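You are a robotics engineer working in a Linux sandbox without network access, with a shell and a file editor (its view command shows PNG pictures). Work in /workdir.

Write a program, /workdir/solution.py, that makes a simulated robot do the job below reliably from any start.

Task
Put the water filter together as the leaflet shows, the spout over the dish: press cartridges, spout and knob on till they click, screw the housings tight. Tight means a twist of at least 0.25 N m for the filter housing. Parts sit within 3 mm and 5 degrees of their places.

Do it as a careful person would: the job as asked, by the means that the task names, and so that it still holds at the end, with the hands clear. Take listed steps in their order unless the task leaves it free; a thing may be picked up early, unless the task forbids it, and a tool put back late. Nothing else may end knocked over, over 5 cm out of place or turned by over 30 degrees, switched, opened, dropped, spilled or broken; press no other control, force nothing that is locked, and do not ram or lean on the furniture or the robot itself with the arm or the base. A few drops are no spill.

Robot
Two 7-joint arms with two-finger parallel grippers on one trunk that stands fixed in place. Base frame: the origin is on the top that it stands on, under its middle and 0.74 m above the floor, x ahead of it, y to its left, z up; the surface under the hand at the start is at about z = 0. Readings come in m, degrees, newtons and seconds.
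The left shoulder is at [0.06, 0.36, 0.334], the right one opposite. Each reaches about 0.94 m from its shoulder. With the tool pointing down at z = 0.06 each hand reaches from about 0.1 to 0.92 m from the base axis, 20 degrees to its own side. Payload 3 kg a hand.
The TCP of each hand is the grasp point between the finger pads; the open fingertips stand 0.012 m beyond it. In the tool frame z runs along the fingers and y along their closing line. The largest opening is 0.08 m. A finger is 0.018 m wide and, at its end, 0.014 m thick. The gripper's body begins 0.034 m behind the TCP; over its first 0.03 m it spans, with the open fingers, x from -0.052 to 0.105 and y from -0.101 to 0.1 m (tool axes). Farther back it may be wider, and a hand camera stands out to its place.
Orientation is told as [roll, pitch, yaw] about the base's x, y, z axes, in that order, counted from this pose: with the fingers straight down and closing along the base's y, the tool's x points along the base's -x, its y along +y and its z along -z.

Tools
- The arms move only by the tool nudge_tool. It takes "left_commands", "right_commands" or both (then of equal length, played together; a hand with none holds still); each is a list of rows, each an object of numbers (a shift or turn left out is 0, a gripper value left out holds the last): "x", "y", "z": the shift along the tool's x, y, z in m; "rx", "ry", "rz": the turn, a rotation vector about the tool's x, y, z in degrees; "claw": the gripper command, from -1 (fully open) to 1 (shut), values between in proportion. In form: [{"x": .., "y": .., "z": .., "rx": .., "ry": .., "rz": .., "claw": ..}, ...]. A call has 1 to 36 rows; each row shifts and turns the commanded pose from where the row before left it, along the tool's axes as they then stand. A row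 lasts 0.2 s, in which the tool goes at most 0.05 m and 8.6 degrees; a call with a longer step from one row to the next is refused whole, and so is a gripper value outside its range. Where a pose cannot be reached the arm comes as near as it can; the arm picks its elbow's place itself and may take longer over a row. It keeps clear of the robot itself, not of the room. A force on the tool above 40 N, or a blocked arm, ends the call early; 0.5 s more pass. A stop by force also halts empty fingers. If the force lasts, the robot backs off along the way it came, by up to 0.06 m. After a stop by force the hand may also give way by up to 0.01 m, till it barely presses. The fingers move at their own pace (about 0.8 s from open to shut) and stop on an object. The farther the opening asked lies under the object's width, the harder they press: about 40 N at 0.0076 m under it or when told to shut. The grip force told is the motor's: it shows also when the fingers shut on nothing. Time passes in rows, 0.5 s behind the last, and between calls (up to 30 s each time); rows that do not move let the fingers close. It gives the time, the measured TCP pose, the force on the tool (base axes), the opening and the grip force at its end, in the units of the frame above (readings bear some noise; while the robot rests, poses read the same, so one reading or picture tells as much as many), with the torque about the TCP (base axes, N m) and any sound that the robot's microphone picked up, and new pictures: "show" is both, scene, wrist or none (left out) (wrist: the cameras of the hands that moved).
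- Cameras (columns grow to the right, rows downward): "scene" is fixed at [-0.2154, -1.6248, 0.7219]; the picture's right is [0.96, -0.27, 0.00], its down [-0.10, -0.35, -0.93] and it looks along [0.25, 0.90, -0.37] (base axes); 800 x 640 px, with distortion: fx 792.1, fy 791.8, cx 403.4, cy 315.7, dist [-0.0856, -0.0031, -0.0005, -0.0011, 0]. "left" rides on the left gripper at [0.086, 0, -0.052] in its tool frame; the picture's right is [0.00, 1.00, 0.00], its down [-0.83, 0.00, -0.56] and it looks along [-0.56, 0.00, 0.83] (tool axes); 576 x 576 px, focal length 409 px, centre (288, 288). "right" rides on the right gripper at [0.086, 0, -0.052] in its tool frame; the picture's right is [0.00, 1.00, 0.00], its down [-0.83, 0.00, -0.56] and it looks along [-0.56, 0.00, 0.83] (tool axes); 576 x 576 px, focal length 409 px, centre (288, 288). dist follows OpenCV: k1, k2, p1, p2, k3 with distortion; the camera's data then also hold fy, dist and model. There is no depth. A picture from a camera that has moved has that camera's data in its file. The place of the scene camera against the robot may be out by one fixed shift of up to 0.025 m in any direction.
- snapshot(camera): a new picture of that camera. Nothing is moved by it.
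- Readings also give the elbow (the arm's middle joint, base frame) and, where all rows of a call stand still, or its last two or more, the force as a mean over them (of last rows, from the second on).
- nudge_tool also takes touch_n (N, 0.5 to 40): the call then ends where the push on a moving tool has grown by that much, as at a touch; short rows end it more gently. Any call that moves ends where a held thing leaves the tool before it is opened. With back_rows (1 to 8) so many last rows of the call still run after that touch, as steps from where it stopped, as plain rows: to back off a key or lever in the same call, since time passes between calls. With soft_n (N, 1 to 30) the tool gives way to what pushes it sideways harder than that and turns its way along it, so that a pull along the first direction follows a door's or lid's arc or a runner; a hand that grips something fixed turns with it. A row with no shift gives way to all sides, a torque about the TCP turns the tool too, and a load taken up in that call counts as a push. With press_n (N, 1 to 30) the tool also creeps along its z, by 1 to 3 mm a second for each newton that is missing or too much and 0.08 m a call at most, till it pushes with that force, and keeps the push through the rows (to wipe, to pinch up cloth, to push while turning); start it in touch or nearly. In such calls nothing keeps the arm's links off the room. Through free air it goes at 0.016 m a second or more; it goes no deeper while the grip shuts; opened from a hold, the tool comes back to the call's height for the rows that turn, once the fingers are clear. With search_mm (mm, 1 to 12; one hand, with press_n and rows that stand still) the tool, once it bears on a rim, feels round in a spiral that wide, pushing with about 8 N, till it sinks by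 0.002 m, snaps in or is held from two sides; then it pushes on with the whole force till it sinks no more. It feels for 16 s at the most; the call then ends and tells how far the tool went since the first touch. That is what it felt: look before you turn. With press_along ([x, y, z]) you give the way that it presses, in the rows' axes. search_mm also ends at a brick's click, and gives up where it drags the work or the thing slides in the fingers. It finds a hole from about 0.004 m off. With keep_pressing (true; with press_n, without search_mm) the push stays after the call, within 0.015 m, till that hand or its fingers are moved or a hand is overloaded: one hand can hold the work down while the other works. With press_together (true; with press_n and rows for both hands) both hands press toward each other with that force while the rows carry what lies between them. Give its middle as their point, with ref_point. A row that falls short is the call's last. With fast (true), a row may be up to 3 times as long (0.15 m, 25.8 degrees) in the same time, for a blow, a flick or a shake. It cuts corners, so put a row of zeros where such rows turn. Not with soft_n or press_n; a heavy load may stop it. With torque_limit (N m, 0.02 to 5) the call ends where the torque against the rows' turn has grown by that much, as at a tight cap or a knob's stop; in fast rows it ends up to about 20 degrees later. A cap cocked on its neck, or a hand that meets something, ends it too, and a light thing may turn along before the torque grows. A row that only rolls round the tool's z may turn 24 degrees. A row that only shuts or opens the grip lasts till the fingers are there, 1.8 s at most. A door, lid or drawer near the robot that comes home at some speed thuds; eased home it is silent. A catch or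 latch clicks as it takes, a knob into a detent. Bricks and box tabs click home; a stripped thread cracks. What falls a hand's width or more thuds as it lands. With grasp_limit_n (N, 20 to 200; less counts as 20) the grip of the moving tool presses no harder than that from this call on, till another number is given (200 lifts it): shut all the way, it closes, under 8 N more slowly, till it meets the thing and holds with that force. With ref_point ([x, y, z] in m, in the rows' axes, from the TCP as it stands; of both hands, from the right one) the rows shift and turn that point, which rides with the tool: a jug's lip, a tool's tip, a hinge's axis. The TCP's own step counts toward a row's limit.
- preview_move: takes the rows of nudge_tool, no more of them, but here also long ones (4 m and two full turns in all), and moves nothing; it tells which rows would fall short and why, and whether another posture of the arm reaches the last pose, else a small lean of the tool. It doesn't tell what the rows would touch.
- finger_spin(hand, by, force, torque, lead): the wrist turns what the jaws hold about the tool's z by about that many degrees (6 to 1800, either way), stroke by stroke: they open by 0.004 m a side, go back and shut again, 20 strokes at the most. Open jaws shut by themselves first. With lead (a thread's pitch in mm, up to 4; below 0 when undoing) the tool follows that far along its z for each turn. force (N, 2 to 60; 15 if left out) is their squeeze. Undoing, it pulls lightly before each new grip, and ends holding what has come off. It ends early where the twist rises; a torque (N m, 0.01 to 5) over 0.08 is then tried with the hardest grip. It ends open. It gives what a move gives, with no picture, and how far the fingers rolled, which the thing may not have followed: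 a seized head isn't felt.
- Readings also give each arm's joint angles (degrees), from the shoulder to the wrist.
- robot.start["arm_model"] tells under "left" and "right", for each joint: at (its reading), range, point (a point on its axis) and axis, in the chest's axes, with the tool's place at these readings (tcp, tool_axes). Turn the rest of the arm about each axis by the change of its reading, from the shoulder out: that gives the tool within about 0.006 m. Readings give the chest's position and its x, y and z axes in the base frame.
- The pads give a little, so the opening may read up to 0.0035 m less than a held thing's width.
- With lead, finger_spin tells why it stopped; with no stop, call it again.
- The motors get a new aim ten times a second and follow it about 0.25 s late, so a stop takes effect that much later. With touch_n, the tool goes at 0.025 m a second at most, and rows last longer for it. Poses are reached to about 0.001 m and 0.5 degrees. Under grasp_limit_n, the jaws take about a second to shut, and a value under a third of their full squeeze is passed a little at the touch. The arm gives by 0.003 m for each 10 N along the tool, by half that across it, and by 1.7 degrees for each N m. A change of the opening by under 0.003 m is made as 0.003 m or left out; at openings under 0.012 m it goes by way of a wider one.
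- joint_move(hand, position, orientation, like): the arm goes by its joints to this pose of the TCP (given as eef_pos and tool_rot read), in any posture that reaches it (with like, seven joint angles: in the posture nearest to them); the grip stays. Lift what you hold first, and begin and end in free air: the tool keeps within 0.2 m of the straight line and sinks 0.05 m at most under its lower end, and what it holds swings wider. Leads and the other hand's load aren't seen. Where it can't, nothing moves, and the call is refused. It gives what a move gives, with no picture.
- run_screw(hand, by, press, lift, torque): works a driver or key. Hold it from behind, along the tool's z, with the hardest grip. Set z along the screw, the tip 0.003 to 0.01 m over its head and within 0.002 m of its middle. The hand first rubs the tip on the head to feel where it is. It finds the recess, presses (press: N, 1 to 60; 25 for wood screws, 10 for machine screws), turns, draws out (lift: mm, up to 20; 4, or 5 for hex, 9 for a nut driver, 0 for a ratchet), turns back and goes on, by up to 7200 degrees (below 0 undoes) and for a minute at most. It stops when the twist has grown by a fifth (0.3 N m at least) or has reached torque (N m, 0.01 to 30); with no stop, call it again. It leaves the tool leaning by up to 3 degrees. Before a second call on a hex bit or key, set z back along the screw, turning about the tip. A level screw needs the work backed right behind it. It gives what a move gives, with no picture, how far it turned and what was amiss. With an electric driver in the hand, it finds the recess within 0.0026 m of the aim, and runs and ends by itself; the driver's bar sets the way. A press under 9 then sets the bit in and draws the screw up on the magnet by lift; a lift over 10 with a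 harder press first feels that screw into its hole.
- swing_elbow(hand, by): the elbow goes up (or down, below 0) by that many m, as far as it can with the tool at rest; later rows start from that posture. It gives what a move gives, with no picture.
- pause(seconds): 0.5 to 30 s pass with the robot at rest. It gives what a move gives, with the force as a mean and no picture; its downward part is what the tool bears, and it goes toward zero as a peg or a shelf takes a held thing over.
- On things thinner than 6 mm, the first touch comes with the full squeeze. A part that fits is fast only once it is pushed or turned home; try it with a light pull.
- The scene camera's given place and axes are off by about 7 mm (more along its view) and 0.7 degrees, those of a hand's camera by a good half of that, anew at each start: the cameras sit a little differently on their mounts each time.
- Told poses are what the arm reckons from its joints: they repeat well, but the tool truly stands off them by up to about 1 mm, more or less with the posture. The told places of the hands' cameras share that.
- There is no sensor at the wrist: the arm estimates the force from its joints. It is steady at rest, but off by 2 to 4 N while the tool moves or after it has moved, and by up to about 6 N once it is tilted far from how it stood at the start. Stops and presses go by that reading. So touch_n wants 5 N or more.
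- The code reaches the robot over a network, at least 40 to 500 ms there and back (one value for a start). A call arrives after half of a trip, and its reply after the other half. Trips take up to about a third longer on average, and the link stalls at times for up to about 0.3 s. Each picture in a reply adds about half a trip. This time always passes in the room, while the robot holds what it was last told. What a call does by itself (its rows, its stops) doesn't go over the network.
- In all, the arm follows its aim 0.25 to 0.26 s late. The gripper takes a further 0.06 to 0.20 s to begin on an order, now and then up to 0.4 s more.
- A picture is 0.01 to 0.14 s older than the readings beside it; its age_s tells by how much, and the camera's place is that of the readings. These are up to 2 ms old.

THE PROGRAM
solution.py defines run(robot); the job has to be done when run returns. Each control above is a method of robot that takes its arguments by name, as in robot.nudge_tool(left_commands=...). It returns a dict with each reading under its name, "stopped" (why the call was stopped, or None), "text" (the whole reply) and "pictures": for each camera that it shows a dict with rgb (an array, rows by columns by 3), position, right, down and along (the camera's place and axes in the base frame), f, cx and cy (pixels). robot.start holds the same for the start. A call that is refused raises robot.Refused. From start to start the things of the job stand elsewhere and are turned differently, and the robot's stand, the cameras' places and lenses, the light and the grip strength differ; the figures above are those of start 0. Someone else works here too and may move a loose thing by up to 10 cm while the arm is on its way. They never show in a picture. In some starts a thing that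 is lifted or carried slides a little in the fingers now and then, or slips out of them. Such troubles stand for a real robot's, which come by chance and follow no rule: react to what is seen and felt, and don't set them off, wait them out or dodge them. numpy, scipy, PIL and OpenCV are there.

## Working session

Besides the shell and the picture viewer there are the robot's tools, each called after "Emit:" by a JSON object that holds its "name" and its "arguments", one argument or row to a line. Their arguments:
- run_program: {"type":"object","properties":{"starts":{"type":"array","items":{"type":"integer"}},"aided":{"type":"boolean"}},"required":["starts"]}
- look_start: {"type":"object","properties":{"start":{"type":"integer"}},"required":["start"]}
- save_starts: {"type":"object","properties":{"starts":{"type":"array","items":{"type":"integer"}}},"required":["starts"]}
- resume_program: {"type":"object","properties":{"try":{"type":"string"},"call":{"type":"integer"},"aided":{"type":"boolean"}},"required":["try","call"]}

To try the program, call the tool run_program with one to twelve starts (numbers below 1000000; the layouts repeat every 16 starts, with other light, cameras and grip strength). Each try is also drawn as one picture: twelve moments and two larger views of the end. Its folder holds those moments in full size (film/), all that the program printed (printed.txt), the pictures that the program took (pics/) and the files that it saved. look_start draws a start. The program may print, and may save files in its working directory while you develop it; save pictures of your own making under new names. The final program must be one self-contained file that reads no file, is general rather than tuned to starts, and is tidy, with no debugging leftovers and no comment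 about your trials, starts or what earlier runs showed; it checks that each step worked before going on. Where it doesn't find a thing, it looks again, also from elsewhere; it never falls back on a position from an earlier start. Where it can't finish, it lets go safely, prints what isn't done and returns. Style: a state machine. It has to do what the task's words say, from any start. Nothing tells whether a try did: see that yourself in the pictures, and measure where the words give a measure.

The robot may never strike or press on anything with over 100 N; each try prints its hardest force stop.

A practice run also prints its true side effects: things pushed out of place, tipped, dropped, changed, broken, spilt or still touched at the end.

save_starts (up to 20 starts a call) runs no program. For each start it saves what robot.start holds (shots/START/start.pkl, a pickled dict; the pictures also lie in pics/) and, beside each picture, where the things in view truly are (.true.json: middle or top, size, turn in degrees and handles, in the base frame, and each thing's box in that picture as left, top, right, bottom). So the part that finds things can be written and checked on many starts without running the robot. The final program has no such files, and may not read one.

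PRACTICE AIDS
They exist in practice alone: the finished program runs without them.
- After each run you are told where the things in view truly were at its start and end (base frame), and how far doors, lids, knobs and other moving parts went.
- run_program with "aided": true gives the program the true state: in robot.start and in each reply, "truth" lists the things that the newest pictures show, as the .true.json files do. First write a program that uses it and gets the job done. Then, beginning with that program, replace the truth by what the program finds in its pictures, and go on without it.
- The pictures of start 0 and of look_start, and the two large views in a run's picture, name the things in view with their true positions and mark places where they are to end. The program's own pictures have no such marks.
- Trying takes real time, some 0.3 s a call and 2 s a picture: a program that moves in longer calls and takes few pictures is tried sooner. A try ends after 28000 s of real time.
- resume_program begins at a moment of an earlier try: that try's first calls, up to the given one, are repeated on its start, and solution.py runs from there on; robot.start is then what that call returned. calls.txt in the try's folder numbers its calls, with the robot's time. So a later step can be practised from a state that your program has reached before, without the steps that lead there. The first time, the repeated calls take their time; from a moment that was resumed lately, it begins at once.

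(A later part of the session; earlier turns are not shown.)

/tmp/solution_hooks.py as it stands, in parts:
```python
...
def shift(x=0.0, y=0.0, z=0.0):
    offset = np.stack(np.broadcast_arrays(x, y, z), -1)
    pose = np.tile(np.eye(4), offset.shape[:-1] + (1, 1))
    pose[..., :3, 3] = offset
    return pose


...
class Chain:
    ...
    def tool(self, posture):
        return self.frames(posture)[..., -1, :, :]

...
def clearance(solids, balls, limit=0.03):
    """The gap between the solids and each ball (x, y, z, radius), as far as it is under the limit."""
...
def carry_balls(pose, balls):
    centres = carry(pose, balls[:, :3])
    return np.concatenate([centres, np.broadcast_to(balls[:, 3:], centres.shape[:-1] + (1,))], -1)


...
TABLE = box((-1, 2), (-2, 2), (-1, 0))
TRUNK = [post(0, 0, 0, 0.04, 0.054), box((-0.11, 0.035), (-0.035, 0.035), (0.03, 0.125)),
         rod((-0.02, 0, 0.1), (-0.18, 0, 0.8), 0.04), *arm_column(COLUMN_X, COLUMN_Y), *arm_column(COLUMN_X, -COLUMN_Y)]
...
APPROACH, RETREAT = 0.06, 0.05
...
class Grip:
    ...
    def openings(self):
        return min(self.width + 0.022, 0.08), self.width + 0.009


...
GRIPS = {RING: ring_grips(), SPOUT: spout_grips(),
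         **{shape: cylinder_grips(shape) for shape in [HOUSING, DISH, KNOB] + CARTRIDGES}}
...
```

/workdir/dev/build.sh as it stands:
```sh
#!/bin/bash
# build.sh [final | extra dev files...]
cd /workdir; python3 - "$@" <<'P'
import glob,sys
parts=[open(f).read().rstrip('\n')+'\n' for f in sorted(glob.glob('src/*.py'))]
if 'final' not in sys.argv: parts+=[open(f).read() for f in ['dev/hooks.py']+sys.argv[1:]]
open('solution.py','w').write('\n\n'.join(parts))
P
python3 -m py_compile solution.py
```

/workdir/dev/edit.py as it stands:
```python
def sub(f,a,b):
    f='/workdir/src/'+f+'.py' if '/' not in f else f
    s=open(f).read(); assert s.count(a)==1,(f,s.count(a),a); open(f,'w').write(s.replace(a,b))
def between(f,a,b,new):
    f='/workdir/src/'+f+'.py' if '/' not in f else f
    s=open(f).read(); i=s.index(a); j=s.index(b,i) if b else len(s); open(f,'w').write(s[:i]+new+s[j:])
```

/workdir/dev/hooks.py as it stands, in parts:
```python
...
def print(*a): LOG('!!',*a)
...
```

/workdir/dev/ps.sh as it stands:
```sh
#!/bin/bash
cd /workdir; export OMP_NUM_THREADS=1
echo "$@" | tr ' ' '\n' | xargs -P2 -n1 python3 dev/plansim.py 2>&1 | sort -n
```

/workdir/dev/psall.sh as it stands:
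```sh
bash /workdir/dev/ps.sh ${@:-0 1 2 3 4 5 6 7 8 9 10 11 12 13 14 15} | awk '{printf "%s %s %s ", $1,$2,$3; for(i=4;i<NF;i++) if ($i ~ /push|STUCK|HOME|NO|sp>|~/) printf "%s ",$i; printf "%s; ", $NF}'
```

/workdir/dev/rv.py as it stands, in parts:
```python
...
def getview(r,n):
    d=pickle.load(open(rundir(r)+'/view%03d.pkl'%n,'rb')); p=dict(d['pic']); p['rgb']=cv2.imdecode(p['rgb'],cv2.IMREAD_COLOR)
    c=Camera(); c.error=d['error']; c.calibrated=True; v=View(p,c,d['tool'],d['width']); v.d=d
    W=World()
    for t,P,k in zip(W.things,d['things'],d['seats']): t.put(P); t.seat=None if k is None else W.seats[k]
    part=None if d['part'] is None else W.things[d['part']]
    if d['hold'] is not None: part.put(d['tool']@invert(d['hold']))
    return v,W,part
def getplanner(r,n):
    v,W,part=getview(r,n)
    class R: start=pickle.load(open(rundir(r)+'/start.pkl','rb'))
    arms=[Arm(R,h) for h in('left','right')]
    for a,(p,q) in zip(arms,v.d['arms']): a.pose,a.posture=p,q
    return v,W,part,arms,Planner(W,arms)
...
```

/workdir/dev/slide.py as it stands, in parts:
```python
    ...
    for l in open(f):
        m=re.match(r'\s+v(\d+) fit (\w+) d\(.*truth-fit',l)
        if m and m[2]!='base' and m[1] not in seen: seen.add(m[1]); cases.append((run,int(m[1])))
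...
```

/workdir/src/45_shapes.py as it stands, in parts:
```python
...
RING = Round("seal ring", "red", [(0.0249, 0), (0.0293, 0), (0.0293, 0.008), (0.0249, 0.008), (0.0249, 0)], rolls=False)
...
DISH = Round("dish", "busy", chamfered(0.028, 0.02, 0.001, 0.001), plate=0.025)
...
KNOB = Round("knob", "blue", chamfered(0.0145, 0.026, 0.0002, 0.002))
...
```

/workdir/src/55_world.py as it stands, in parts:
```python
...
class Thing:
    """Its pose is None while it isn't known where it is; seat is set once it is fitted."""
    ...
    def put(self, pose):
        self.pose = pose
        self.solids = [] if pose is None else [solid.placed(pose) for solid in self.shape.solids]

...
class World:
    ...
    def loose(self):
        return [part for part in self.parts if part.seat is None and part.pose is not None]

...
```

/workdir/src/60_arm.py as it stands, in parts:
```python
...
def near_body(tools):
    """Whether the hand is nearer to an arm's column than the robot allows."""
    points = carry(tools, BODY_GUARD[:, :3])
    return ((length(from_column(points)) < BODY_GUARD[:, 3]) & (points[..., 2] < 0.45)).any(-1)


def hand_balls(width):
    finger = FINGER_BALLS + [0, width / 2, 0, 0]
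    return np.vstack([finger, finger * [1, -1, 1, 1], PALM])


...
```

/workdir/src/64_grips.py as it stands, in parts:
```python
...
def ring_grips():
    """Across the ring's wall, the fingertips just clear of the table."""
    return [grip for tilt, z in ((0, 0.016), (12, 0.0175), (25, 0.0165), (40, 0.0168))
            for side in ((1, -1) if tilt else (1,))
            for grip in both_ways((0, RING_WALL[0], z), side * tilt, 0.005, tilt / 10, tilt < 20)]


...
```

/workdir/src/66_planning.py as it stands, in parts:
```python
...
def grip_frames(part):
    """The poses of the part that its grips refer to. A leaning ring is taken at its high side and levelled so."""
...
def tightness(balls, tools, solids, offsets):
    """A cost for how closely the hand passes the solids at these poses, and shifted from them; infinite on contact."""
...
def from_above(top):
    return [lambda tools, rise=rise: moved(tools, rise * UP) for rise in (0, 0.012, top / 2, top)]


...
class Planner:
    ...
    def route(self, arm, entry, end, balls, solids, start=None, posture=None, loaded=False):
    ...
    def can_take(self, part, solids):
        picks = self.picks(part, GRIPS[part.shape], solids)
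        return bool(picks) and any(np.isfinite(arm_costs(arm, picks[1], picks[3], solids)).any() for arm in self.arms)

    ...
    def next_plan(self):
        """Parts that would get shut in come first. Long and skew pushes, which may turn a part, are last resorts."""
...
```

```bash
cd /workdir && cat > /tmp/t.py <<'E'
import sys; sys.path.insert(0,'/workdir/dev')
from rv import *
v,W,part,arms,P=getplanner('060_start256',36)
v0,_,_=getview('060_start256',20)
print([ (t['name'],np.round(t['centre'],3).tolist()) for t in v0.d['truth'] if 'spout' in t['name']])
ring=[p for p in W.loose() if p.shape is RING][0]
solids=P.solids(ring)
poses=grip_frames(ring)
for i,g in enumerate(GRIPS[RING]):
    tools=poses@g.tool
    nb=~near_body(tools)
    t0=tightness(hand_balls(g.openings[1]),tools,solids,from_above(APPROACH))
    t1=tightness(hand_balls(g.openings[1]),tools,TRUNK+[TABLE],from_above(APPROACH))
    t2=tightness(hand_balls(g.openings[1]),tools,[TABLE],from_above(APPROACH))
    print(i,round(g.cost,1),'nb ok',np.flatnonzero(nb),'tight ok',np.flatnonzero(np.isfinite(t0)),'trunk',np.flatnonzero(np.isfinite(t1)),'table',np.isfinite(t2).sum())
E
python3 /tmp/t.py
```

```text
[('spout', [0.419, -0.09, 0.075]), ('spout rest', [0.35, -0.4, 0.014])]
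0 0.0 nb ok [] tight ok [] trunk [] table 24
1 0.0 nb ok [] tight ok [] trunk [] table 24
2 1.2 nb ok [] tight ok [] trunk [] table 24
3 1.2 nb ok [] tight ok [] trunk [] table 24
4 1.2 nb ok [] tight ok [] trunk [] table 24
5 1.2 nb ok [] tight ok [] trunk [] table 24
6 2.5 nb ok [] tight ok [13 14 15 16 17 18 19] trunk [13 14 15 16 17 18 19] table 24
7 2.5 nb ok [] tight ok [18 19] trunk [18 19] table 24
8 2.5 nb ok [] tight ok [0 1] trunk [0 1] table 24
9 2.5 nb ok [] tight ok [0 1 2 3 4] trunk [0 1 2 3 4] table 24
10 4.0 nb ok [15 16 17] tight ok [] trunk [] table 0
11 4.0 nb ok [] tight ok [16 17 18 19] trunk [16 17 18 19] table 24
12 4.0 nb ok [] tight ok [0 1 2 3] trunk [0 1 2 3] table 24
13 4.0 nb ok [3 4 5] tight ok [] trunk [] table 0
```

```bash
cd /workdir && cat > dev/ringmap.py <<'E'
import sys; sys.path.insert(0,'/workdir/dev')
from rv import *
v,W,part,arms,P=getplanner('060_start256',36)
shape={'ring':RING,'dish':DISH,'knob':KNOB}[sys.argv[1]]
t=Thing(shape); solids=TRUNK+[TABLE]
print('     '+' '.join('%2d'%round(x*100) for x in np.arange(0.02,0.27,0.02)))
for y in np.arange(0,-0.6,-0.025):
    row=[]
    for x in np.arange(0.02,0.27,0.02):
        t.put(shift(x,y,0))
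        if clearance(TRUNK,carry_balls(t.pose,shape.balls)).min()<0.003: row.append(' #'); continue
        row.append(' .' if P.can_take(t,solids) else ' X')
    print('%4.0f '%(y*100)+' '.join(row),flush=True)
E
OMP_NUM_THREADS=1 timeout 500 python3 dev/ringmap.py ring; grep -h -B2 "isn't where it was$" runs/0[3-6]*/log.txt | grep -E "sup 0.0" | sed 's/.*truth-fit//' | awk '{gsub(/[()]/,""); d=sqrt($1*$1+$2*$2); printf "%.0f ", d}' | cut -c1-600
```

```text
      2  4  6  8 10 12 14 16 18 20 22 24 26
   0  #  #  #  #  .  .  .  .  .  .  .  .  .
  -2  #  #  #  #  .  .  .  .  .  .  .  .  .
  -5  #  #  #  .  .  .  .  .  .  .  .  .  .
  -8  #  #  .  .  .  .  .  .  .  .  .  .  .
 -10  .  .  .  .  .  .  .  .  .  .  .  .  .
 -12  .  .  .  .  .  .  .  .  .  .  .  .  .
 -15  .  .  .  .  .  .  .  .  .  .  .  .  .
 -18  .  .  .  .  .  .  .  .  .  .  .  .  .
 -20  .  .  .  .  .  .  .  .  .  .  .  .  .
 -22  .  .  .  .  .  .  .  .  .  .  .  .  .
 -25  #  #  #  #  #  X  .  .  .  .  .  .  .
 -28  #  #  #  #  #  #  X  X  .  .  .  .  .
 -30  #  #  #  #  #  #  #  X  .  .  .  .  .
 -32  #  #  #  #  #  #  #  #  X  .  .  .  .
 -35  #  #  #  #  #  #  #  #  X  .  .  .  .
 -38  #  #  #  #  #  #  #  #  X  .  .  .  .
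 -40  #  #  #  #  #  #  #  X  X  .  .  .  .
 -43  #  #  #  #  #  #  #  X  .  .  .  .  .
 -45  #  #  #  #  #  X  X  X  .  .  .  .  .
 -48  #  #  #  #  X  X  .  .  .  .  .  .  .
 -50  .  .  .  .  .  .  .  .  .  .  .  .  .
 -52  .  .  .  .  .  .  .  .  .  .  .  .  .
 -55  .  .  .  .  .  .  .  .  .  .  .  .  .
 -58  .  .  .  .  .  .  .  .  .  .  .  .  .
93 99 60 80 35 79 85 6 0 7 1 6 52 222 93 85 82 60 68 67 80 69 28 32 97 61 81 92 104 141 99 59 105 20 91 101 103 58 48 89 83 66 100 90 
```

```bash
cd /workdir && python3 - <<'E'
import sys; sys.path.insert(0,'dev')
from edit import *
sub('64_grips','''    return [grip for tilt, z in ((0, 0.016), (12, 0.0175), (25, 0.0165), (40, 0.0168))
            for side in ((1, -1) if tilt else (1,))''','''    return [grip for tilt, z in ((0, 0.016), (12, 0.0175), (25, 0.0165), (29, 0.0167), (40, 0.0168), (52, 0.0165))
            for side in ((1, -1) if tilt else (1,))''')
E
OMP_NUM_THREADS=1 timeout 500 python3 dev/ringmap.py ring | sed -n 10,22p; cat > /tmp/t2.py <<'E'
import sys; sys.path.insert(0,'/workdir/dev')
from rv import *
v,W,part,arms,P=getplanner('060_start256',36)
p=P.next_plan(); print(p and (p.arm.hand,p.part.shape.name,p.tool[:3,2].round(2),p.target.seat,p.route.cost))
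E
python3 /tmp/t2.py
```

```text
 -20  .  .  .  .  .  .  .  .  .  .  .  .  .
 -22  .  .  .  .  .  .  .  .  .  .  .  .  .
 -25  #  #  #  #  #  .  .  .  .  .  .  .  .
 -28  #  #  #  #  #  #  X  .  .  .  .  .  .
 -30  #  #  #  #  #  #  #  X  .  .  .  .  .
 -32  #  #  #  #  #  #  #  #  .  .  .  .  .
 -35  #  #  #  #  #  #  #  #  .  .  .  .  .
 -38  #  #  #  #  #  #  #  #  X  .  .  .  .
 -40  #  #  #  #  #  #  #  X  .  .  .  .  .
 -43  #  #  #  #  #  #  #  X  .  .  .  .  .
 -45  #  #  #  #  #  X  .  .  .  .  .  .  .
 -48  #  #  #  #  .  .  .  .  .  .  .  .  .
 -50  .  .  .  .  .  .  .  .  .  .  .  .  .
('left', 'seal ring', array([-0.24, -0.42, -0.87]), None, np.float64(2.3492643081374456))
```

```bash
cd /workdir && bash dev/psall.sh; echo; bash dev/build.sh
```

```text
0 31s/3 24 Rsp>aside Lkn!; 1 23s/3 22 Lsp>aside Lkn!; 2 28s/6 22 Lbl>push51 Lgr>push231 Rgr~| Rkn!; 3 27s/4 23 Lsp>aside Lkn!; 4 32s/3 24 Rho~>aside Lsp^>push61 Lsp>aside Lkn!; 5 25s/6 23 Rgr>push51 Rkn!; 6 22s/3 21 Lsp>aside Lbl~| Lkn!; 7 28s/4 23 Lkn!; 8 50s/25 23 Lwh>push271 Rkn!; 9 23s/4 22 Rsp>aside Rkn!; 10 37s/10 25 Rwh^>push51 Lkn!; 11 79s/29 23 Lwh>push131 Lkn!; 12 21s/2 21 Rsp>aside Lkn!; 13 49s/19 24 Lwh~| HOME Lsp>aside Lkn!; 14 24s/4 21 Lkn!; 15 19s/2 22 Rsp>aside Rkn!; 
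```

Emit:
{"name": "run_program", "arguments": {
  "starts": [256,257],
  "aided": true
}}

```text
start 256: the program ran to its end; ended at 1471 s after 645 calls; force stops 0; side effects: none; picture: runs/061_start256/film.png
truly, at the start (base frame, m): seal ring middle [0.192, -0.5, 0.004], turned -36.0 degrees; seal ring middle [0.212, -0.297, 0.004], turned -8.0 degrees; drip dish middle [0.302, -0.499, 0.01], turned -41.0 degrees; sediment cartridge middle [0.461, 0.128, 0.017], turned -101.0 degrees; carbon cartridge middle [0.325, 0.126, 0.017], turned 12.0 degrees; filter housing middle [0.142, 0.055, 0.028], turned -158.0 degrees; mineral cartridge middle [0.327, 0.322, 0.017], turned 171.0 degrees; filter housing middle [0.504, 0.273, 0.028], turned -45.0 degrees; spout middle [0.419, -0.09, 0.075], turned -102.0 degrees; tap knob middle [0.267, -0.135, 0.013], turned 117.0 degrees; leaflet middle [0.619, -0.11, 0.133], turned -90.0 degrees; spout rest middle [0.35, -0.4, 0.014], turned -90.0 degrees
truly, at the end (base frame, m): seal ring middle [0.367, -0.065, 0.034], turned 159.0 degrees; seal ring middle [0.368, 0.021, 0.034], turned -38.0 degrees; seal ring middle [0.368, -0.15, 0.034], turned 33.0 degrees; drip dish middle [0.34, -0.222, 0.032], turned -85.0 degrees; filter housing middle [0.368, -0.065, 0.087], turned -175.0 degrees; filter housing middle [0.368, 0.02, 0.087], turned -104.0 degrees; filter housing middle [0.368, -0.15, 0.087], turned 165.0 degrees; spout middle [0.371, -0.222, 0.105], turned -90.0 degrees; tap knob middle [0.38, -0.278, 0.043], turned -106.0 degrees
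setbacks 3 open 0

start 257: the program ran to its end; ended at 1260 s after 541 calls; force stops 0; side effects: none; picture: runs/061_start257/film.png
truly, at the start (base frame, m): seal ring middle [0.292, 0.124, 0.004], turned 83.0 degrees; drip dish middle [0.188, -0.243, 0.01], turned -17.0 degrees; sediment cartridge middle [0.362, 0.441, 0.017], turned -44.0 degrees; filter housing middle [0.54, 0.433, 0.028], turned 37.0 degrees; carbon cartridge middle [0.532, 0.186, 0.017], turned 49.0 degrees; filter housing middle [0.231, 0.337, 0.028], turned -122.0 degrees; mineral cartridge middle [0.513, 0.118, 0.017], turned -173.0 degrees; filter housing middle [0.407, 0.317, 0.028], turned 147.0 degrees; spout middle [0.441, -0.259, 0.016], turned 103.0 degrees; tap knob middle [0.274, 0.018, 0.013], turned 118.0 degrees; leaflet middle [0.669, 0.04, 0.133], turned -90.0 degrees
truly, at the end (base frame, m): seal ring middle [0.418, 0.084, 0.034], turned 89.0 degrees; seal ring middle [0.418, 0.17, 0.034], turned 1.0 degrees; seal ring middle [0.418, 0.0, 0.034], turned -34.0 degrees; drip dish middle [0.389, -0.073, 0.032], turned -121.0 degrees; filter housing middle [0.418, 0.0, 0.087], turned -128.0 degrees; filter housing middle [0.418, 0.085, 0.087], turned -167.0 degrees; filter housing middle [0.418, 0.17, 0.087], turned -121.0 degrees; spout middle [0.421, -0.072, 0.105], turned -90.0 degrees; tap knob middle [0.43, -0.128, 0.043], turned 13.0 degrees
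setbacks 0 open 0
```

```bash
cd /workdir && sed -n 10,40p runs/061_start256/log.txt | cut -c1-150; grep '!!' runs/061_start256/log.txt; bash dev/build.sh final; cp solution.py keep/solution_062.py; cp -r src keep/src_062; awk 'length>120' solution.py | wc -l; python3 -m pyflakes solution.py 2>&1 | head; grep -n "open(\|pickle\|truth\|debug" solution.py | head
```

```text
PLAN 177s left seal ring at [ 0.103 -0.149  0.004] grip z18 tilt 12 -> seat
   v24 appro d(0.8 -0.5 0.0) turn 0 sup 0.99 truth-fit (-0.1 0.6 -0.0)
   width 0.0050
   v25 fit seal  d(0.0 -0.4 0.2) rot[ 0 -1  0] sup 0.85 truth-fit (0.0 -0.7 0.2)
   feel off (0.6 -0.1 0.8)
   v26 check d(-1.0 0.3 0.0) turn 0 sup 0.95 truth-fit (-0.1 -0.7 0.0)
PLAN 211s right seal ring at [ 0.191 -0.499  0.004] grip z17 tilt 40 -> up
   v27 appro d(1.3 0.3 0.0) turn 0 sup 0.99 truth-fit (-0.1 -0.8 -0.0)
   width 0.0043
   v28 fit seal  d(2.6 0.6 -0.8) rot[0 0 0] sup 1.00 truth-fit (-0.4 -0.1 -2.2)
   feel off (0.0 0.4 8.5)
   v29 check d(0.5 0.6 0.0) turn 0 sup 0.99 truth-fit (-0.5 -0.1 -0.0)
PLAN 252s right seal ring at [ 0.43  -0.539  0.004] grip z16 tilt 0 -> seat
   v30 appro d(0.4 -0.2 0.0) turn 0 sup 1.00 truth-fit (-0.9 0.1 -0.0)
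   width 0.0051
   v31 fit seal  d(-0.8 1.1 0.1) rot[0 0 0] sup 0.95 truth-fit (-0.9 -1.4 -0.1)
   feel off (0.2 0.2 -0.5)
   v32 check d(-0.3 0.2 0.0) turn 0 sup 0.95 truth-fit (0.2 0.4 0.0)
PLAN 284s right black cartridge at [0.325 0.126 0.017] grip z16 tilt 90 -> lie
   v33 appro d(-0.4 -1.5 -0.0) turn 3 sup 0.00 truth-fit (56.3 67.8 -0.1)
!! Setback: the black cartridge isn't where it was
   (v34 in approach)
LOOK_AGAIN
PLAN 328s left black cartridge at [0.381 0.192 0.017] grip z30 tilt 60 -> up
   v39 appro d(-0.5 -0.4 0.0) turn 0 sup 0.88 truth-fit (0.6 0.4 -0.1)
   width 0.0325
   v40 fit black d(-0.5 -0.1 -0.5) rot[0 1 0] sup 0.50 truth-fit (-0.2 1.0 0.2)
   feel off (-0.2 0.2 5.7)
   v41 check d(0.5 -0.7 -0.0) turn 0 sup 0.76 truth-fit (-0.5 0.3 0.5)
PLAN 362s left black cartridge at [0.35  0.2   0.042] grip z67 tilt 20 -> seat
   v42 appro d(0.2 0.3 -0.0) turn 0 sup 0.79 truth-fit (-0.7 0.0 0.5)
!! Setback: the black cartridge isn't where it was
!! Setback: stopped in row 5 (right hand): the held thing left the tool; the commanded pose is now the measured one
!! Setback: the way is out of reach
0
python3.13: No module named pyflakes
1500:def in_the_open(pose, level):
1542:    return np.concatenate([[pose], straight(pose, corner, 3), straight(corner, in_the_open(corner, level), 7)])
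1847:        way_out = np.stack([tools[best], entries, in_the_open(entries, 0)], 1)[:, None]
2274:            arm.go(in_the_open(arm.pose, LEVELS[-2]))
```

Emit:
{"name": "run_program", "arguments": {
  "starts": [259,260,261,262,263,264,265,266,267,268,269,270]
}}

```text
start 259: the program ran to its end; ended at 2121 s after 825 calls; force stops 1, the hardest at 40 N; side effects: none; picture: runs/062_start259/film.png
truly, at the start (base frame, m): seal ring middle [0.505, -0.182, 0.004], turned 110.0 degrees; seal ring middle [0.128, 0.105, 0.004], turned -111.0 degrees; seal ring middle [0.181, -0.097, 0.004], turned -127.0 degrees; drip dish middle [0.297, -0.396, 0.01], turned -145.0 degrees; sediment cartridge middle [0.161, -0.001, 0.017], turned -155.0 degrees; filter housing middle [0.34, 0.287, 0.028], turned 91.0 degrees; carbon cartridge middle [0.299, 0.125, 0.017], turned -32.0 degrees; filter housing middle [0.439, 0.203, 0.028], turned -131.0 degrees; mineral cartridge middle [0.31, -0.03, 0.017], turned -127.0 degrees; filter housing middle [0.217, 0.304, 0.028], turned 61.0 degrees; spout middle [0.301, -0.184, 0.009], turned 98.0 degrees; tap knob middle [0.103, -0.225, 0.013], turned -44.0 degrees; spout rest middle [0.4, -0.35, 0.014], turned -90.0 degrees; leaflet middle [0.674, -0.083, 0.133], turned -91.0 degrees
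truly, at the end (base frame, m): seal ring middle [0.418, -0.101, 0.034], turned 110.0 degrees; seal ring middle [0.418, 0.069, 0.034], turned -120.0 degrees; seal ring middle [0.418, -0.015, 0.034], turned -126.0 degrees; drip dish middle [0.389, -0.171, 0.032], turned 156.0 degrees; filter housing middle [0.418, 0.07, 0.087], turned 3.0 degrees; filter housing middle [0.418, -0.015, 0.087], turned -120.0 degrees; filter housing middle [0.418, -0.1, 0.087], turned -52.0 degrees; spout middle [0.421, -0.172, 0.105], turned -90.0 degrees; tap knob middle [0.43, -0.228, 0.043], turned -135.0 degrees
Setback: the seal ring isn't on its seat
Setback: the white cartridge has slid in the fingers
Setback: stopped in row 6 (left hand): the held thing left the tool; the commanded pose is now the measured one
Setback: the way is out of reach
Setback: the way is out of reach
Setback: stopped in row 5 (left hand): the held thing left the tool; the commanded pose is now the measured one
Setback: there is no way to the knob

start 260: the program ran to its end; ended at 1690 s after 690 calls; force stops 0; side effects: none; picture: runs/062_start260/film.png
truly, at the start (base frame, m): seal ring middle [0.455, 0.068, 0.004], turned 106.0 degrees; seal ring middle [0.185, 0.001, 0.004], turned -14.0 degrees; seal ring middle [0.076, -0.098, 0.004], turned -83.0 degrees; drip dish middle [0.197, -0.262, 0.01], turned -144.0 degrees; sediment cartridge middle [0.055, 0.145, 0.017], turned 159.0 degrees; filter housing middle [0.509, 0.282, 0.028], turned -11.0 degrees; carbon cartridge middle [0.368, 0.273, 0.017], turned 86.0 degrees; filter housing middle [0.242, 0.378, 0.028], turned -42.0 degrees; mineral cartridge middle [0.215, 0.109, 0.017], turned -16.0 degrees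; filter housing middle [0.254, 0.257, 0.028], turned 151.0 degrees; spout middle [0.071, -0.201, 0.009], turned -19.0 degrees; tap knob middle [0.259, -0.062, 0.013], turned 118.0 degrees; leaflet middle [0.621, -0.026, 0.133], turned -88.0 degrees
truly, at the end (base frame, m): seal ring middle [0.369, 0.036, 0.034], turned 110.0 degrees; seal ring middle [0.368, -0.049, 0.034], turned -15.0 degrees; seal ring middle [0.368, 0.121, 0.034], turned -84.0 degrees; drip dish middle [0.339, -0.122, 0.032], turned 96.0 degrees; filter housing middle [0.368, 0.12, 0.087], turned -104.0 degrees; filter housing middle [0.368, -0.05, 0.087], turned -179.0 degrees; filter housing middle [0.368, 0.035, 0.087], turned -122.0 degrees; spout middle [0.371, -0.122, 0.105], turned -90.0 degrees; tap knob middle [0.38, -0.178, 0.043], turned -91.0 degrees
Setback: stopped in row 26 (left hand): the held thing left the tool; the commanded pose is now the measured one
Setback: stopped in row 4 (left hand): the held thing left the tool; the commanded pose is now the measured one

start 261: the program ran to its end; ended at 1917 s after 740 calls; force stops 0; side effects: none; picture: runs/062_start261/film.png
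truly, at the start (base frame, m): seal ring middle [0.498, 0.157, 0.004], turned -51.0 degrees; seal ring middle [0.293, 0.161, 0.004], turned -117.0 degrees; seal ring middle [0.175, 0.141, 0.004], turned -146.0 degrees; drip dish middle [0.137, -0.073, 0.01], turned -70.0 degrees; sediment cartridge middle [0.28, 0.314, 0.017], turned -104.0 degrees; filter housing middle [0.599, 0.479, 0.028], turned -50.0 degrees; carbon cartridge middle [0.375, 0.545, 0.017], turned -100.0 degrees; filter housing middle [0.214, 0.435, 0.028], turned 31.0 degrees; mineral cartridge middle [0.19, 0.316, 0.017], turned -125.0 degrees; filter housing middle [0.489, 0.37, 0.028], turned 6.0 degrees; spout middle [0.231, -0.092, 0.009], turned -104.0 degrees; tap knob middle [0.523, 0.043, 0.013], turned 17.0 degrees; leaflet middle [0.669, 0.14, 0.133], turned -90.0 degrees; spout rest middle [0.4, -0.15, 0.014], turned -90.0 degrees
truly, at the end (base frame, m): seal ring middle [0.418, 0.185, 0.034], turned -50.0 degrees; seal ring middle [0.418, 0.1, 0.034], turned -116.0 degrees; seal ring middle [0.417, 0.27, 0.034], turned -47.0 degrees; drip dish middle [0.39, 0.029, 0.032], turned -40.0 degrees; filter housing middle [0.418, 0.185, 0.087], turned -95.0 degrees; filter housing middle [0.418, 0.1, 0.087], turned -94.0 degrees; filter housing middle [0.418, 0.27, 0.087], turned 78.0 degrees; spout middle [0.421, 0.028, 0.105], turned -90.0 degrees; tap knob middle [0.43, -0.028, 0.043], turned -102.0 degrees
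Setback: stopped in row 13 (right hand): the held thing left the tool; the commanded pose is now the measured one
Setback: stopped in row 6 (left hand): the held thing left the tool; the commanded pose is now the measured one
Setback: stopped in row 7 (left hand): the held thing left the tool; the commanded pose is now the measured one
Setback: stopped in row 5 (left hand): the held thing left the tool; the commanded pose is now the measured one
Setback: stopped in row 12 (left hand): the held thing left the tool; the commanded pose is now the measured one

start 262: the program ran to its end; ended at 2009 s after 776 calls; force stops 0; side effects: none; picture: runs/062_start262/film.png
truly, at the start (base frame, m): seal ring middle [0.323, -0.049, 0.004], turned 76.0 degrees; seal ring middle [0.514, 0.056, 0.004], turned -74.0 degrees; seal ring middle [0.313, -0.148, 0.004], turned -108.0 degrees; sediment cartridge middle [0.282, 0.064, 0.017], turned 86.0 degrees; filter housing middle [0.155, 0.123, 0.027], turned 84.0 degrees; carbon cartridge middle [0.307, 0.316, 0.017], turned -10.0 degrees; filter housing middle [0.145, 0.221, 0.028], turned 31.0 degrees; mineral cartridge middle [0.365, 0.202, 0.017], turned 17.0 degrees; filter housing middle [0.514, 0.202, 0.028], turned -5.0 degrees; spout middle [0.52, -0.15, 0.009], turned 99.0 degrees; tap knob middle [0.333, -0.26, 0.013], turned 35.0 degrees; leaflet middle [0.669, -0.06, 0.133], turned -90.0 degrees
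truly, at the end (base frame, m): seal ring middle [0.418, -0.014, 0.034], turned 72.0 degrees; seal ring middle [0.418, 0.07, 0.034], turned -73.0 degrees; seal ring middle [0.417, -0.1, 0.034], turned -107.0 degrees; drip dish middle [0.39, -0.173, 0.032], turned 52.0 degrees; filter housing middle [0.418, 0.07, 0.087], turned 77.0 degrees; filter housing middle [0.418, -0.1, 0.087], turned -150.0 degrees; filter housing middle [0.418, -0.015, 0.087], turned -74.0 degrees; spout middle [0.443, 0.033, 0.038], turned -86.0 degrees; tap knob middle [0.333, -0.26, 0.013], turned 35.0 degrees
Setback: the spout has slid in the fingers
Setback: stopped in row 35 (right hand): the held thing left the tool; the commanded pose is now the measured one
Setback: stopped in row 5 (right hand): the held thing left the tool; the commanded pose is now the measured one
Setback: stopped in row 7 (right hand): the held thing left the tool; the commanded pose is now the measured one
Setback: stopped in row 21 (left hand): the held thing left the tool; the commanded pose is now the measured one
Setback: there is no way to the spout
Setback: there is no way to the spout
Setback: there is no way to the spout
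Setback: there is no way to the spout
Not done: a spout isn't fitted.
Not done: a knob isn't fitted.

start 263: the program ran to its end; ended at 1923 s after 761 calls; force stops 0; side effects: none; picture: runs/062_start263/film.png
truly, at the start (base frame, m): seal ring middle [0.508, -0.093, 0.004], turned 140.0 degrees; seal ring middle [0.257, -0.168, 0.004], turned -98.0 degrees; seal ring middle [0.189, -0.264, 0.004], turned 82.0 degrees; drip dish middle [0.27, -0.415, 0.01], turned -18.0 degrees; sediment cartridge middle [0.34, 0.233, 0.017], turned -30.0 degrees; filter housing middle [0.309, 0.042, 0.028], turned -111.0 degrees; carbon cartridge middle [0.408, 0.355, 0.017], turned -97.0 degrees; filter housing middle [0.279, 0.385, 0.028], turned -48.0 degrees; filter housing middle [0.466, 0.187, 0.028], turned 145.0 degrees; spout middle [0.464, -0.286, 0.014], turned 108.0 degrees; tap knob middle [0.33, -0.118, 0.013], turned -88.0 degrees; leaflet middle [0.677, 0.007, 0.133], turned -90.0 degrees; spout rest middle [0.4, -0.35, 0.014], turned -90.0 degrees
truly, at the end (base frame, m): seal ring middle [0.418, -0.101, 0.034], turned 141.0 degrees; seal ring middle [0.418, -0.014, 0.034], turned -96.0 degrees; seal ring middle [0.417, 0.07, 0.034], turned 86.0 degrees; drip dish middle [0.389, -0.171, 0.032], turned -64.0 degrees; filter housing middle [0.418, -0.015, 0.087], turned 104.0 degrees; filter housing middle [0.418, -0.1, 0.087], turned 159.0 degrees; filter housing middle [0.418, 0.07, 0.087], turned 100.0 degrees; spout middle [0.421, -0.172, 0.105], turned -89.0 degrees; tap knob middle [0.43, -0.228, 0.043], turned 33.0 degrees
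Setback: the seal ring isn't in the fingers
Setback: stopped in row 15 (left hand): the held thing left the tool; the commanded pose is now the measured one
Setback: the fingers met something
Setback: stopped in row 6 (right hand): the held thing left the tool; the commanded pose is now the measured one
Setback: stopped in row 5 (right hand): the held thing left the tool; the commanded pose is now the measured one
Setback: stopped in row 7 (left hand): the held thing left the tool; the commanded pose is now the measured one
Setback: stopped in row 14 (left hand): the held thing left the tool; the commanded pose is now the measured one
Setback: stopped in row 7 (left hand): the held thing left the tool; the commanded pose is now the measured one

start 264: the program ran to its end; ended at 1316 s after 543 calls; force stops 0; side effects: none; picture: runs/062_start264/film.png
truly, at the start (base frame, m): seal ring middle [0.5, -0.196, 0.004], turned 17.0 degrees; seal ring middle [0.232, -0.12, 0.004], turned 38.0 degrees; seal ring middle [0.204, -0.015, 0.004], turned 6.0 degrees; drip dish middle [0.109, -0.245, 0.01], turned -4.0 degrees; sediment cartridge middle [0.494, -0.039, 0.017], turned 100.0 degrees; filter housing middle [0.272, 0.125, 0.028], turned 32.0 degrees; carbon cartridge middle [0.484, 0.073, 0.017], turned 11.0 degrees; filter housing middle [0.439, 0.143, 0.028], turned 10.0 degrees; mineral cartridge middle [0.119, 0.143, 0.017], turned 24.0 degrees; filter housing middle [0.409, 0.256, 0.028], turned -81.0 degrees; spout middle [0.392, -0.521, 0.009], turned -150.0 degrees; tap knob middle [0.318, 0.003, 0.013], turned -37.0 degrees; leaflet middle [0.666, -0.103, 0.133], turned -89.0 degrees; spout rest middle [0.325, -0.426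, 0.014], turned -114.0 degrees
truly, at the end (base frame, m): seal ring middle [0.418, -0.149, 0.034], turned 23.0 degrees; seal ring middle [0.419, -0.065, 0.034], turned 39.0 degrees; seal ring middle [0.418, 0.021, 0.034], turned 5.0 degrees; drip dish middle [0.39, -0.221, 0.032], turned -136.0 degrees; filter housing middle [0.418, 0.02, 0.087], turned 180.0 degrees; filter housing middle [0.418, -0.065, 0.087], turned 164.0 degrees; filter housing middle [0.418, -0.15, 0.087], turned 163.0 degrees; spout middle [0.421, -0.222, 0.105], turned -89.0 degrees; tap knob middle [0.43, -0.278, 0.043], turned 53.0 degrees; tea basket middle [0.3, 0.8, 0.031], turned -90.0 degrees
Setback: the way is out of reach

start 265: the program ran to its end; ended at 1364 s after 551 calls; force stops 0; side effects: none; picture: runs/062_start265/film.png
truly, at the start (base frame, m): seal ring middle [0.5, 0.154, 0.004], turned 32.0 degrees; seal ring middle [0.249, 0.15, 0.004], turned 155.0 degrees; seal ring middle [0.498, -0.078, 0.004], turned 168.0 degrees; drip dish middle [0.302, -0.37, 0.01], turned -4.0 degrees; sediment cartridge middle [0.282, 0.008, 0.017], turned -120.0 degrees; filter housing middle [0.361, 0.161, 0.028], turned -171.0 degrees; carbon cartridge middle [0.326, 0.351, 0.017], turned -114.0 degrees; filter housing middle [0.498, 0.305, 0.028], turned 169.0 degrees; mineral cartridge middle [0.167, 0.103, 0.017], turned 147.0 degrees; filter housing middle [0.189, 0.255, 0.028], turned -108.0 degrees; spout middle [0.512, -0.007, 0.014], turned 77.0 degrees; tap knob middle [0.44, -0.448, 0.013], turned 105.0 degrees; leaflet middle [0.669, -0.06, 0.133], turned -90.0 degrees; spout rest middle [0.4, -0.35, 0.014], turned -90.0 degrees
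truly, at the end (base frame, m): seal ring middle [0.417, 0.071, 0.034], turned 22.0 degrees; seal ring middle [0.418, -0.014, 0.034], turned 156.0 degrees; seal ring middle [0.419, -0.1, 0.034], turned 171.0 degrees; drip dish middle [0.39, -0.172, 0.032], turned -48.0 degrees; filter housing middle [0.418, 0.07, 0.087], turned 133.0 degrees; filter housing middle [0.418, -0.015, 0.087], turned -122.0 degrees; filter housing middle [0.418, -0.1, 0.087], turned 122.0 degrees; spout middle [0.421, -0.172, 0.105], turned -91.0 degrees; tap knob middle [0.43, -0.228, 0.043], turned 104.0 degrees

start 266: the program ran to its end; ended at 2045 s after 732 calls; force stops 1, the hardest at 40 N; side effects: none; picture: runs/062_start266/film.png
truly, at the start (base frame, m): seal ring middle [0.198, 0.112, 0.004], turned -96.0 degrees; seal ring middle [0.128, -0.118, 0.004], turned -31.0 degrees; seal ring middle [0.202, 0.021, 0.004], turned 180.0 degrees; drip dish middle [0.496, -0.134, 0.01], turned 124.0 degrees; sediment cartridge middle [0.201, 0.349, 0.017], turned -107.0 degrees; filter housing middle [0.256, 0.212, 0.028], turned 7.0 degrees; carbon cartridge middle [0.337, 0.308, 0.017], turned -100.0 degrees; filter housing middle [0.517, 0.233, 0.028], turned 94.0 degrees; mineral cartridge middle [0.303, 0.064, 0.017], turned -55.0 degrees; filter housing middle [0.097, 0.181, 0.028], turned 5.0 degrees; spout middle [0.219, -0.106, 0.009], turned 49.0 degrees; tap knob middle [0.508, 0.025, 0.013], turned 164.0 degrees; leaflet middle [0.669, -0.005, 0.133], turned -91.0 degrees; spout rest middle [0.4, -0.25, 0.014], turned -90.0 degrees
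truly, at the end (base frame, m): seal ring middle [0.418, 0.085, 0.034], turned -98.0 degrees; seal ring middle [0.419, 0.17, 0.034], turned -16.0 degrees; seal ring middle [0.417, 0.0, 0.034], turned -179.0 degrees; drip dish middle [0.388, -0.073, 0.032], turned 154.0 degrees; filter housing middle [0.418, 0.0, 0.087], turned -170.0 degrees; filter housing middle [0.418, 0.17, 0.087], turned -124.0 degrees; filter housing middle [0.418, 0.085, 0.087], turned -153.0 degrees; spout middle [0.421, -0.072, 0.105], turned -89.0 degrees; tap knob middle [0.43, -0.128, 0.043], turned 149.0 degrees
Setback: stopped in row 5 (left hand): the held thing left the tool; the commanded pose is now the measured one
Setback: the white cartridge can't be carried on
Setback: stopped in row 9 (left hand): the held thing left the tool; the commanded pose is now the measured one
Setback: stopped in row 6 (right hand): the held thing left the tool; the commanded pose is now the measured one

start 267: the program ran to its end; ended at 2119 s after 837 calls; force stops 0; side effects: none; picture: runs/062_start267/film.png
truly, at the start (base frame, m): seal ring middle [0.248, 0.044, 0.004], turned -7.0 degrees; seal ring middle [0.182, -0.059, 0.004], turned -52.0 degrees; seal ring middle [0.306, -0.1, 0.004], turned 95.0 degrees; drip dish middle [0.306, -0.302, 0.01], turned -94.0 degrees; sediment cartridge middle [0.327, -0.006, 0.017], turned -86.0 degrees; filter housing middle [0.308, 0.165, 0.028], turned -172.0 degrees; carbon cartridge middle [0.512, 0.242, 0.017], turned -63.0 degrees; filter housing middle [0.329, 0.31, 0.028], turned -142.0 degrees; mineral cartridge middle [0.331, 0.079, 0.043], turned 179.0 degrees; filter housing middle [0.155, 0.129, 0.028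], turned -106.0 degrees; spout middle [0.18, -0.17, 0.009], turned -154.0 degrees; tap knob middle [0.524, -0.107, 0.013], turned 123.0 degrees; leaflet middle [0.663, -0.108, 0.133], turned -88.0 degrees; spout rest middle [0.4, -0.35, 0.014], turned -90.0 degrees
truly, at the end (base frame, m): seal ring middle [0.417, 0.07, 0.034], turned -5.0 degrees; seal ring middle [0.418, -0.014, 0.034], turned -51.0 degrees; seal ring middle [0.419, -0.1, 0.034], turned 93.0 degrees; drip dish middle [0.389, -0.172, 0.032], turned -168.0 degrees; filter housing middle [0.418, -0.015, 0.087], turned -104.0 degrees; filter housing middle [0.418, 0.07, 0.087], turned 91.0 degrees; filter housing middle [0.418, -0.1, 0.087], turned 110.0 degrees; spout middle [0.421, -0.172, 0.105], turned -89.0 degrees; tap knob middle [0.43, -0.228, 0.043], turned 47.0 degrees
Setback: the seal ring isn't on its seat
Setback: stopped in row 5 (right hand): the held thing left the tool; the commanded pose is now the measured one
Setback: the way is out of reach
Setback: stopped in row 11 (left hand): the held thing left the tool; the commanded pose is now the measured one
Setback: there is no way to the housing
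Setback: stopped in row 1 (left hand): the held thing left the tool; the commanded pose is now the measured one
Setback: stopped in row 4 (left hand): the held thing left the tool; the commanded pose is now the measured one

start 268: the program ran to its end; ended at 1248 s after 546 calls; force stops 0; side effects: none; picture: runs/062_start268/film.png
truly, at the start (base frame, m): seal ring middle [0.293, -0.167, 0.004], turned 147.0 degrees; seal ring middle [0.515, -0.125, 0.004], turned -162.0 degrees; seal ring middle [0.513, -0.265, 0.004], turned 6.0 degrees; drip dish middle [0.195, -0.278, 0.01], turned -122.0 degrees; sediment cartridge middle [0.228, 0.224, 0.017], turned -21.0 degrees; filter housing middle [0.587, 0.253, 0.028], turned -45.0 degrees; carbon cartridge middle [0.195, -0.033, 0.017], turned 178.0 degrees; filter housing middle [0.205, 0.297, 0.028], turned -91.0 degrees; mineral cartridge middle [0.291, 0.079, 0.017], turned 68.0 degrees; filter housing middle [0.405, 0.241, 0.028], turned -147.0 degrees; spout middle [0.49, -0.133, 0.075], turned 162.0 degrees; tap knob middle [0.188, -0.101, 0.013], turned 96.0 degrees; leaflet middle [0.669, -0.06, 0.133], turned -90.0 degrees; spout rest middle [0.4, -0.35, 0.014], turned -90.0 degrees
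truly, at the end (base frame, m): seal ring middle [0.418, -0.1, 0.034], turned 177.0 degrees; seal ring middle [0.418, 0.069, 0.034], turned -162.0 degrees; seal ring middle [0.417, -0.015, 0.034], turned 2.0 degrees; drip dish middle [0.389, -0.172, 0.032], turned 144.0 degrees; filter housing middle [0.418, -0.015, 0.087], turned 179.0 degrees; filter housing middle [0.418, -0.1, 0.087], turned 86.0 degrees; filter housing middle [0.418, 0.07, 0.087], turned 164.0 degrees; spout middle [0.421, -0.172, 0.105], turned -91.0 degrees; tap knob middle [0.43, -0.228, 0.043], turned 80.0 degrees
Setback: the place isn't free

start 269: the program ran to its end; ended at 1462 s after 574 calls; force stops 2, the hardest at 40 N; side effects: none; picture: runs/062_start269/film.png
truly, at the start (base frame, m): seal ring middle [0.507, 0.211, 0.004], turned -77.0 degrees; seal ring middle [0.153, 0.144, 0.004], turned -96.0 degrees; seal ring middle [0.297, 0.099, 0.004], turned 76.0 degrees; drip dish middle [0.2, -0.228, 0.01], turned -48.0 degrees; sediment cartridge middle [0.555, 0.42, 0.017], turned 142.0 degrees; filter housing middle [0.432, 0.523, 0.028], turned 95.0 degrees; carbon cartridge middle [0.387, 0.407, 0.017], turned -136.0 degrees; filter housing middle [0.268, 0.349, 0.028], turned 136.0 degrees; mineral cartridge middle [0.2, 0.471, 0.017], turned -137.0 degrees; filter housing middle [0.289, 0.215, 0.028], turned 82.0 degrees; spout middle [0.479, -0.229, 0.015], turned -124.0 degrees; tap knob middle [0.546, -0.135, 0.013], turned -99.0 degrees; leaflet middle [0.669, 0.14, 0.133], turned -90.0 degrees; spout rest middle [0.47, -0.179, 0.014], turned -90.0 degrees
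truly, at the end (base frame, m): seal ring middle [0.419, 0.185, 0.034], turned -80.0 degrees; seal ring middle [0.418, 0.27, 0.034], turned -96.0 degrees; seal ring middle [0.419, 0.1, 0.034], turned 70.0 degrees; drip dish middle [0.389, 0.027, 0.032], turned 86.0 degrees; filter housing middle [0.418, 0.185, 0.087], turned -155.0 degrees; filter housing middle [0.418, 0.1, 0.087], turned -151.0 degrees; filter housing middle [0.418, 0.27, 0.087], turned -137.0 degrees; spout middle [0.421, 0.028, 0.105], turned -90.0 degrees; tap knob middle [0.43, -0.028, 0.043], turned -159.0 degrees
Setback: the seal ring isn't where it was
Setback: the seal ring isn't on its seat

start 270: the program ran to its end; ended at 1471 s after 586 calls; force stops 1, the hardest at 40 N; side effects: none; picture: runs/062_start270/film.png
truly, at the start (base frame, m): seal ring middle [0.187, 0.276, 0.004], turned 7.0 degrees; seal ring middle [0.21, -0.338, 0.004], turned -98.0 degrees; seal ring middle [0.315, 0.009, 0.004], turned -175.0 degrees; drip dish middle [0.421, -0.495, 0.01], turned -106.0 degrees; sediment cartridge middle [0.382, 0.325, 0.017], turned 67.0 degrees; filter housing middle [0.185, -0.068, 0.028], turned 7.0 degrees; carbon cartridge middle [0.173, 0.039, 0.017], turned -134.0 degrees; filter housing middle [0.303, 0.196, 0.028], turned -27.0 degrees; mineral cartridge middle [0.324, 0.101, 0.017], turned 64.0 degrees; filter housing middle [0.52, 0.139, 0.028], turned 160.0 degrees; spout middle [0.179, -0.192, 0.009], turned 69.0 degrees; tap knob middle [0.274, -0.072, 0.013], turned 140.0 degrees; leaflet middle [0.586, -0.154, 0.133], turned -97.0 degrees; spout rest middle [0.4, -0.35, 0.014], turned -90.0 degrees
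truly, at the end (base frame, m): seal ring middle [0.418, 0.071, 0.034], turned 1.0 degrees; seal ring middle [0.417, -0.1, 0.034], turned -94.0 degrees; seal ring middle [0.418, -0.015, 0.034], turned -165.0 degrees; drip dish middle [0.39, -0.172, 0.032], turned -135.0 degrees; filter housing middle [0.418, -0.015, 0.087], turned 178.0 degrees; filter housing middle [0.418, -0.1, 0.087], turned -116.0 degrees; filter housing middle [0.418, 0.07, 0.087], turned 118.0 degrees; spout middle [0.421, -0.172, 0.105], turned -90.0 degrees; tap knob middle [0.43, -0.228, 0.043], turned 35.0 degrees
```

```bash
cd /workdir; cat dev/pv.py; grep -n "left the tool" runs/062_start262/calls.txt | head; tail -3 runs/062_start262/calls.txt; ls runs/062_start262/pics | wc -l
```

```text
# views from the pics/ of a run without hooks
import sys; sys.path.insert(0,'/workdir/dev')
from lib import *
import json
def pics(run): return sorted(int(os.path.basename(f)[:3]) if 0 else (int(os.path.basename(f).split('_')[0]),os.path.basename(f)[:-4].split('_')[1]) for f in glob.glob(f'/workdir/runs/{run}/pics/*.png') if not os.path.basename(f).startswith('000'))
def pview(run,n,hand,cams,width=0.08):
    f=f'/workdir/runs/{run}/pics/{n:03d}_{hand}'; p=json.load(open(f+'.json')); p['rgb']=cv2.imread(f+'.png')[...,::-1]
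    told=make_pose(p['position'],Rotation.from_matrix(np.array([p['right'],p['down'],p['along']]).T).as_matrix())
    v=View(p,cams[hand],told@invert(Camera.MOUNT),width); v.n=n; return v
def surveyed(run):
    cams={'left':Camera(),'right':Camera()}; P=pics(run); views=[pview(run,n,h,cams) for n,h in P[:20]]
    W=World(); W.find_base(views[:14]); W.search_anew(views[:14]); W.read_labels(views[:14])
    W.base.put(calibrate(views,W.base.pose,W.solids(W.base))[0])
    for t in W.things[1:]:
        if t.pose is not None: t.put(W.settle(t,t.pose,views)[0])
    return W,cams,P
774 1977.5 s snapshot
775 2000.9 s preview_move
776 2008.9 s nudge_tool
352
```

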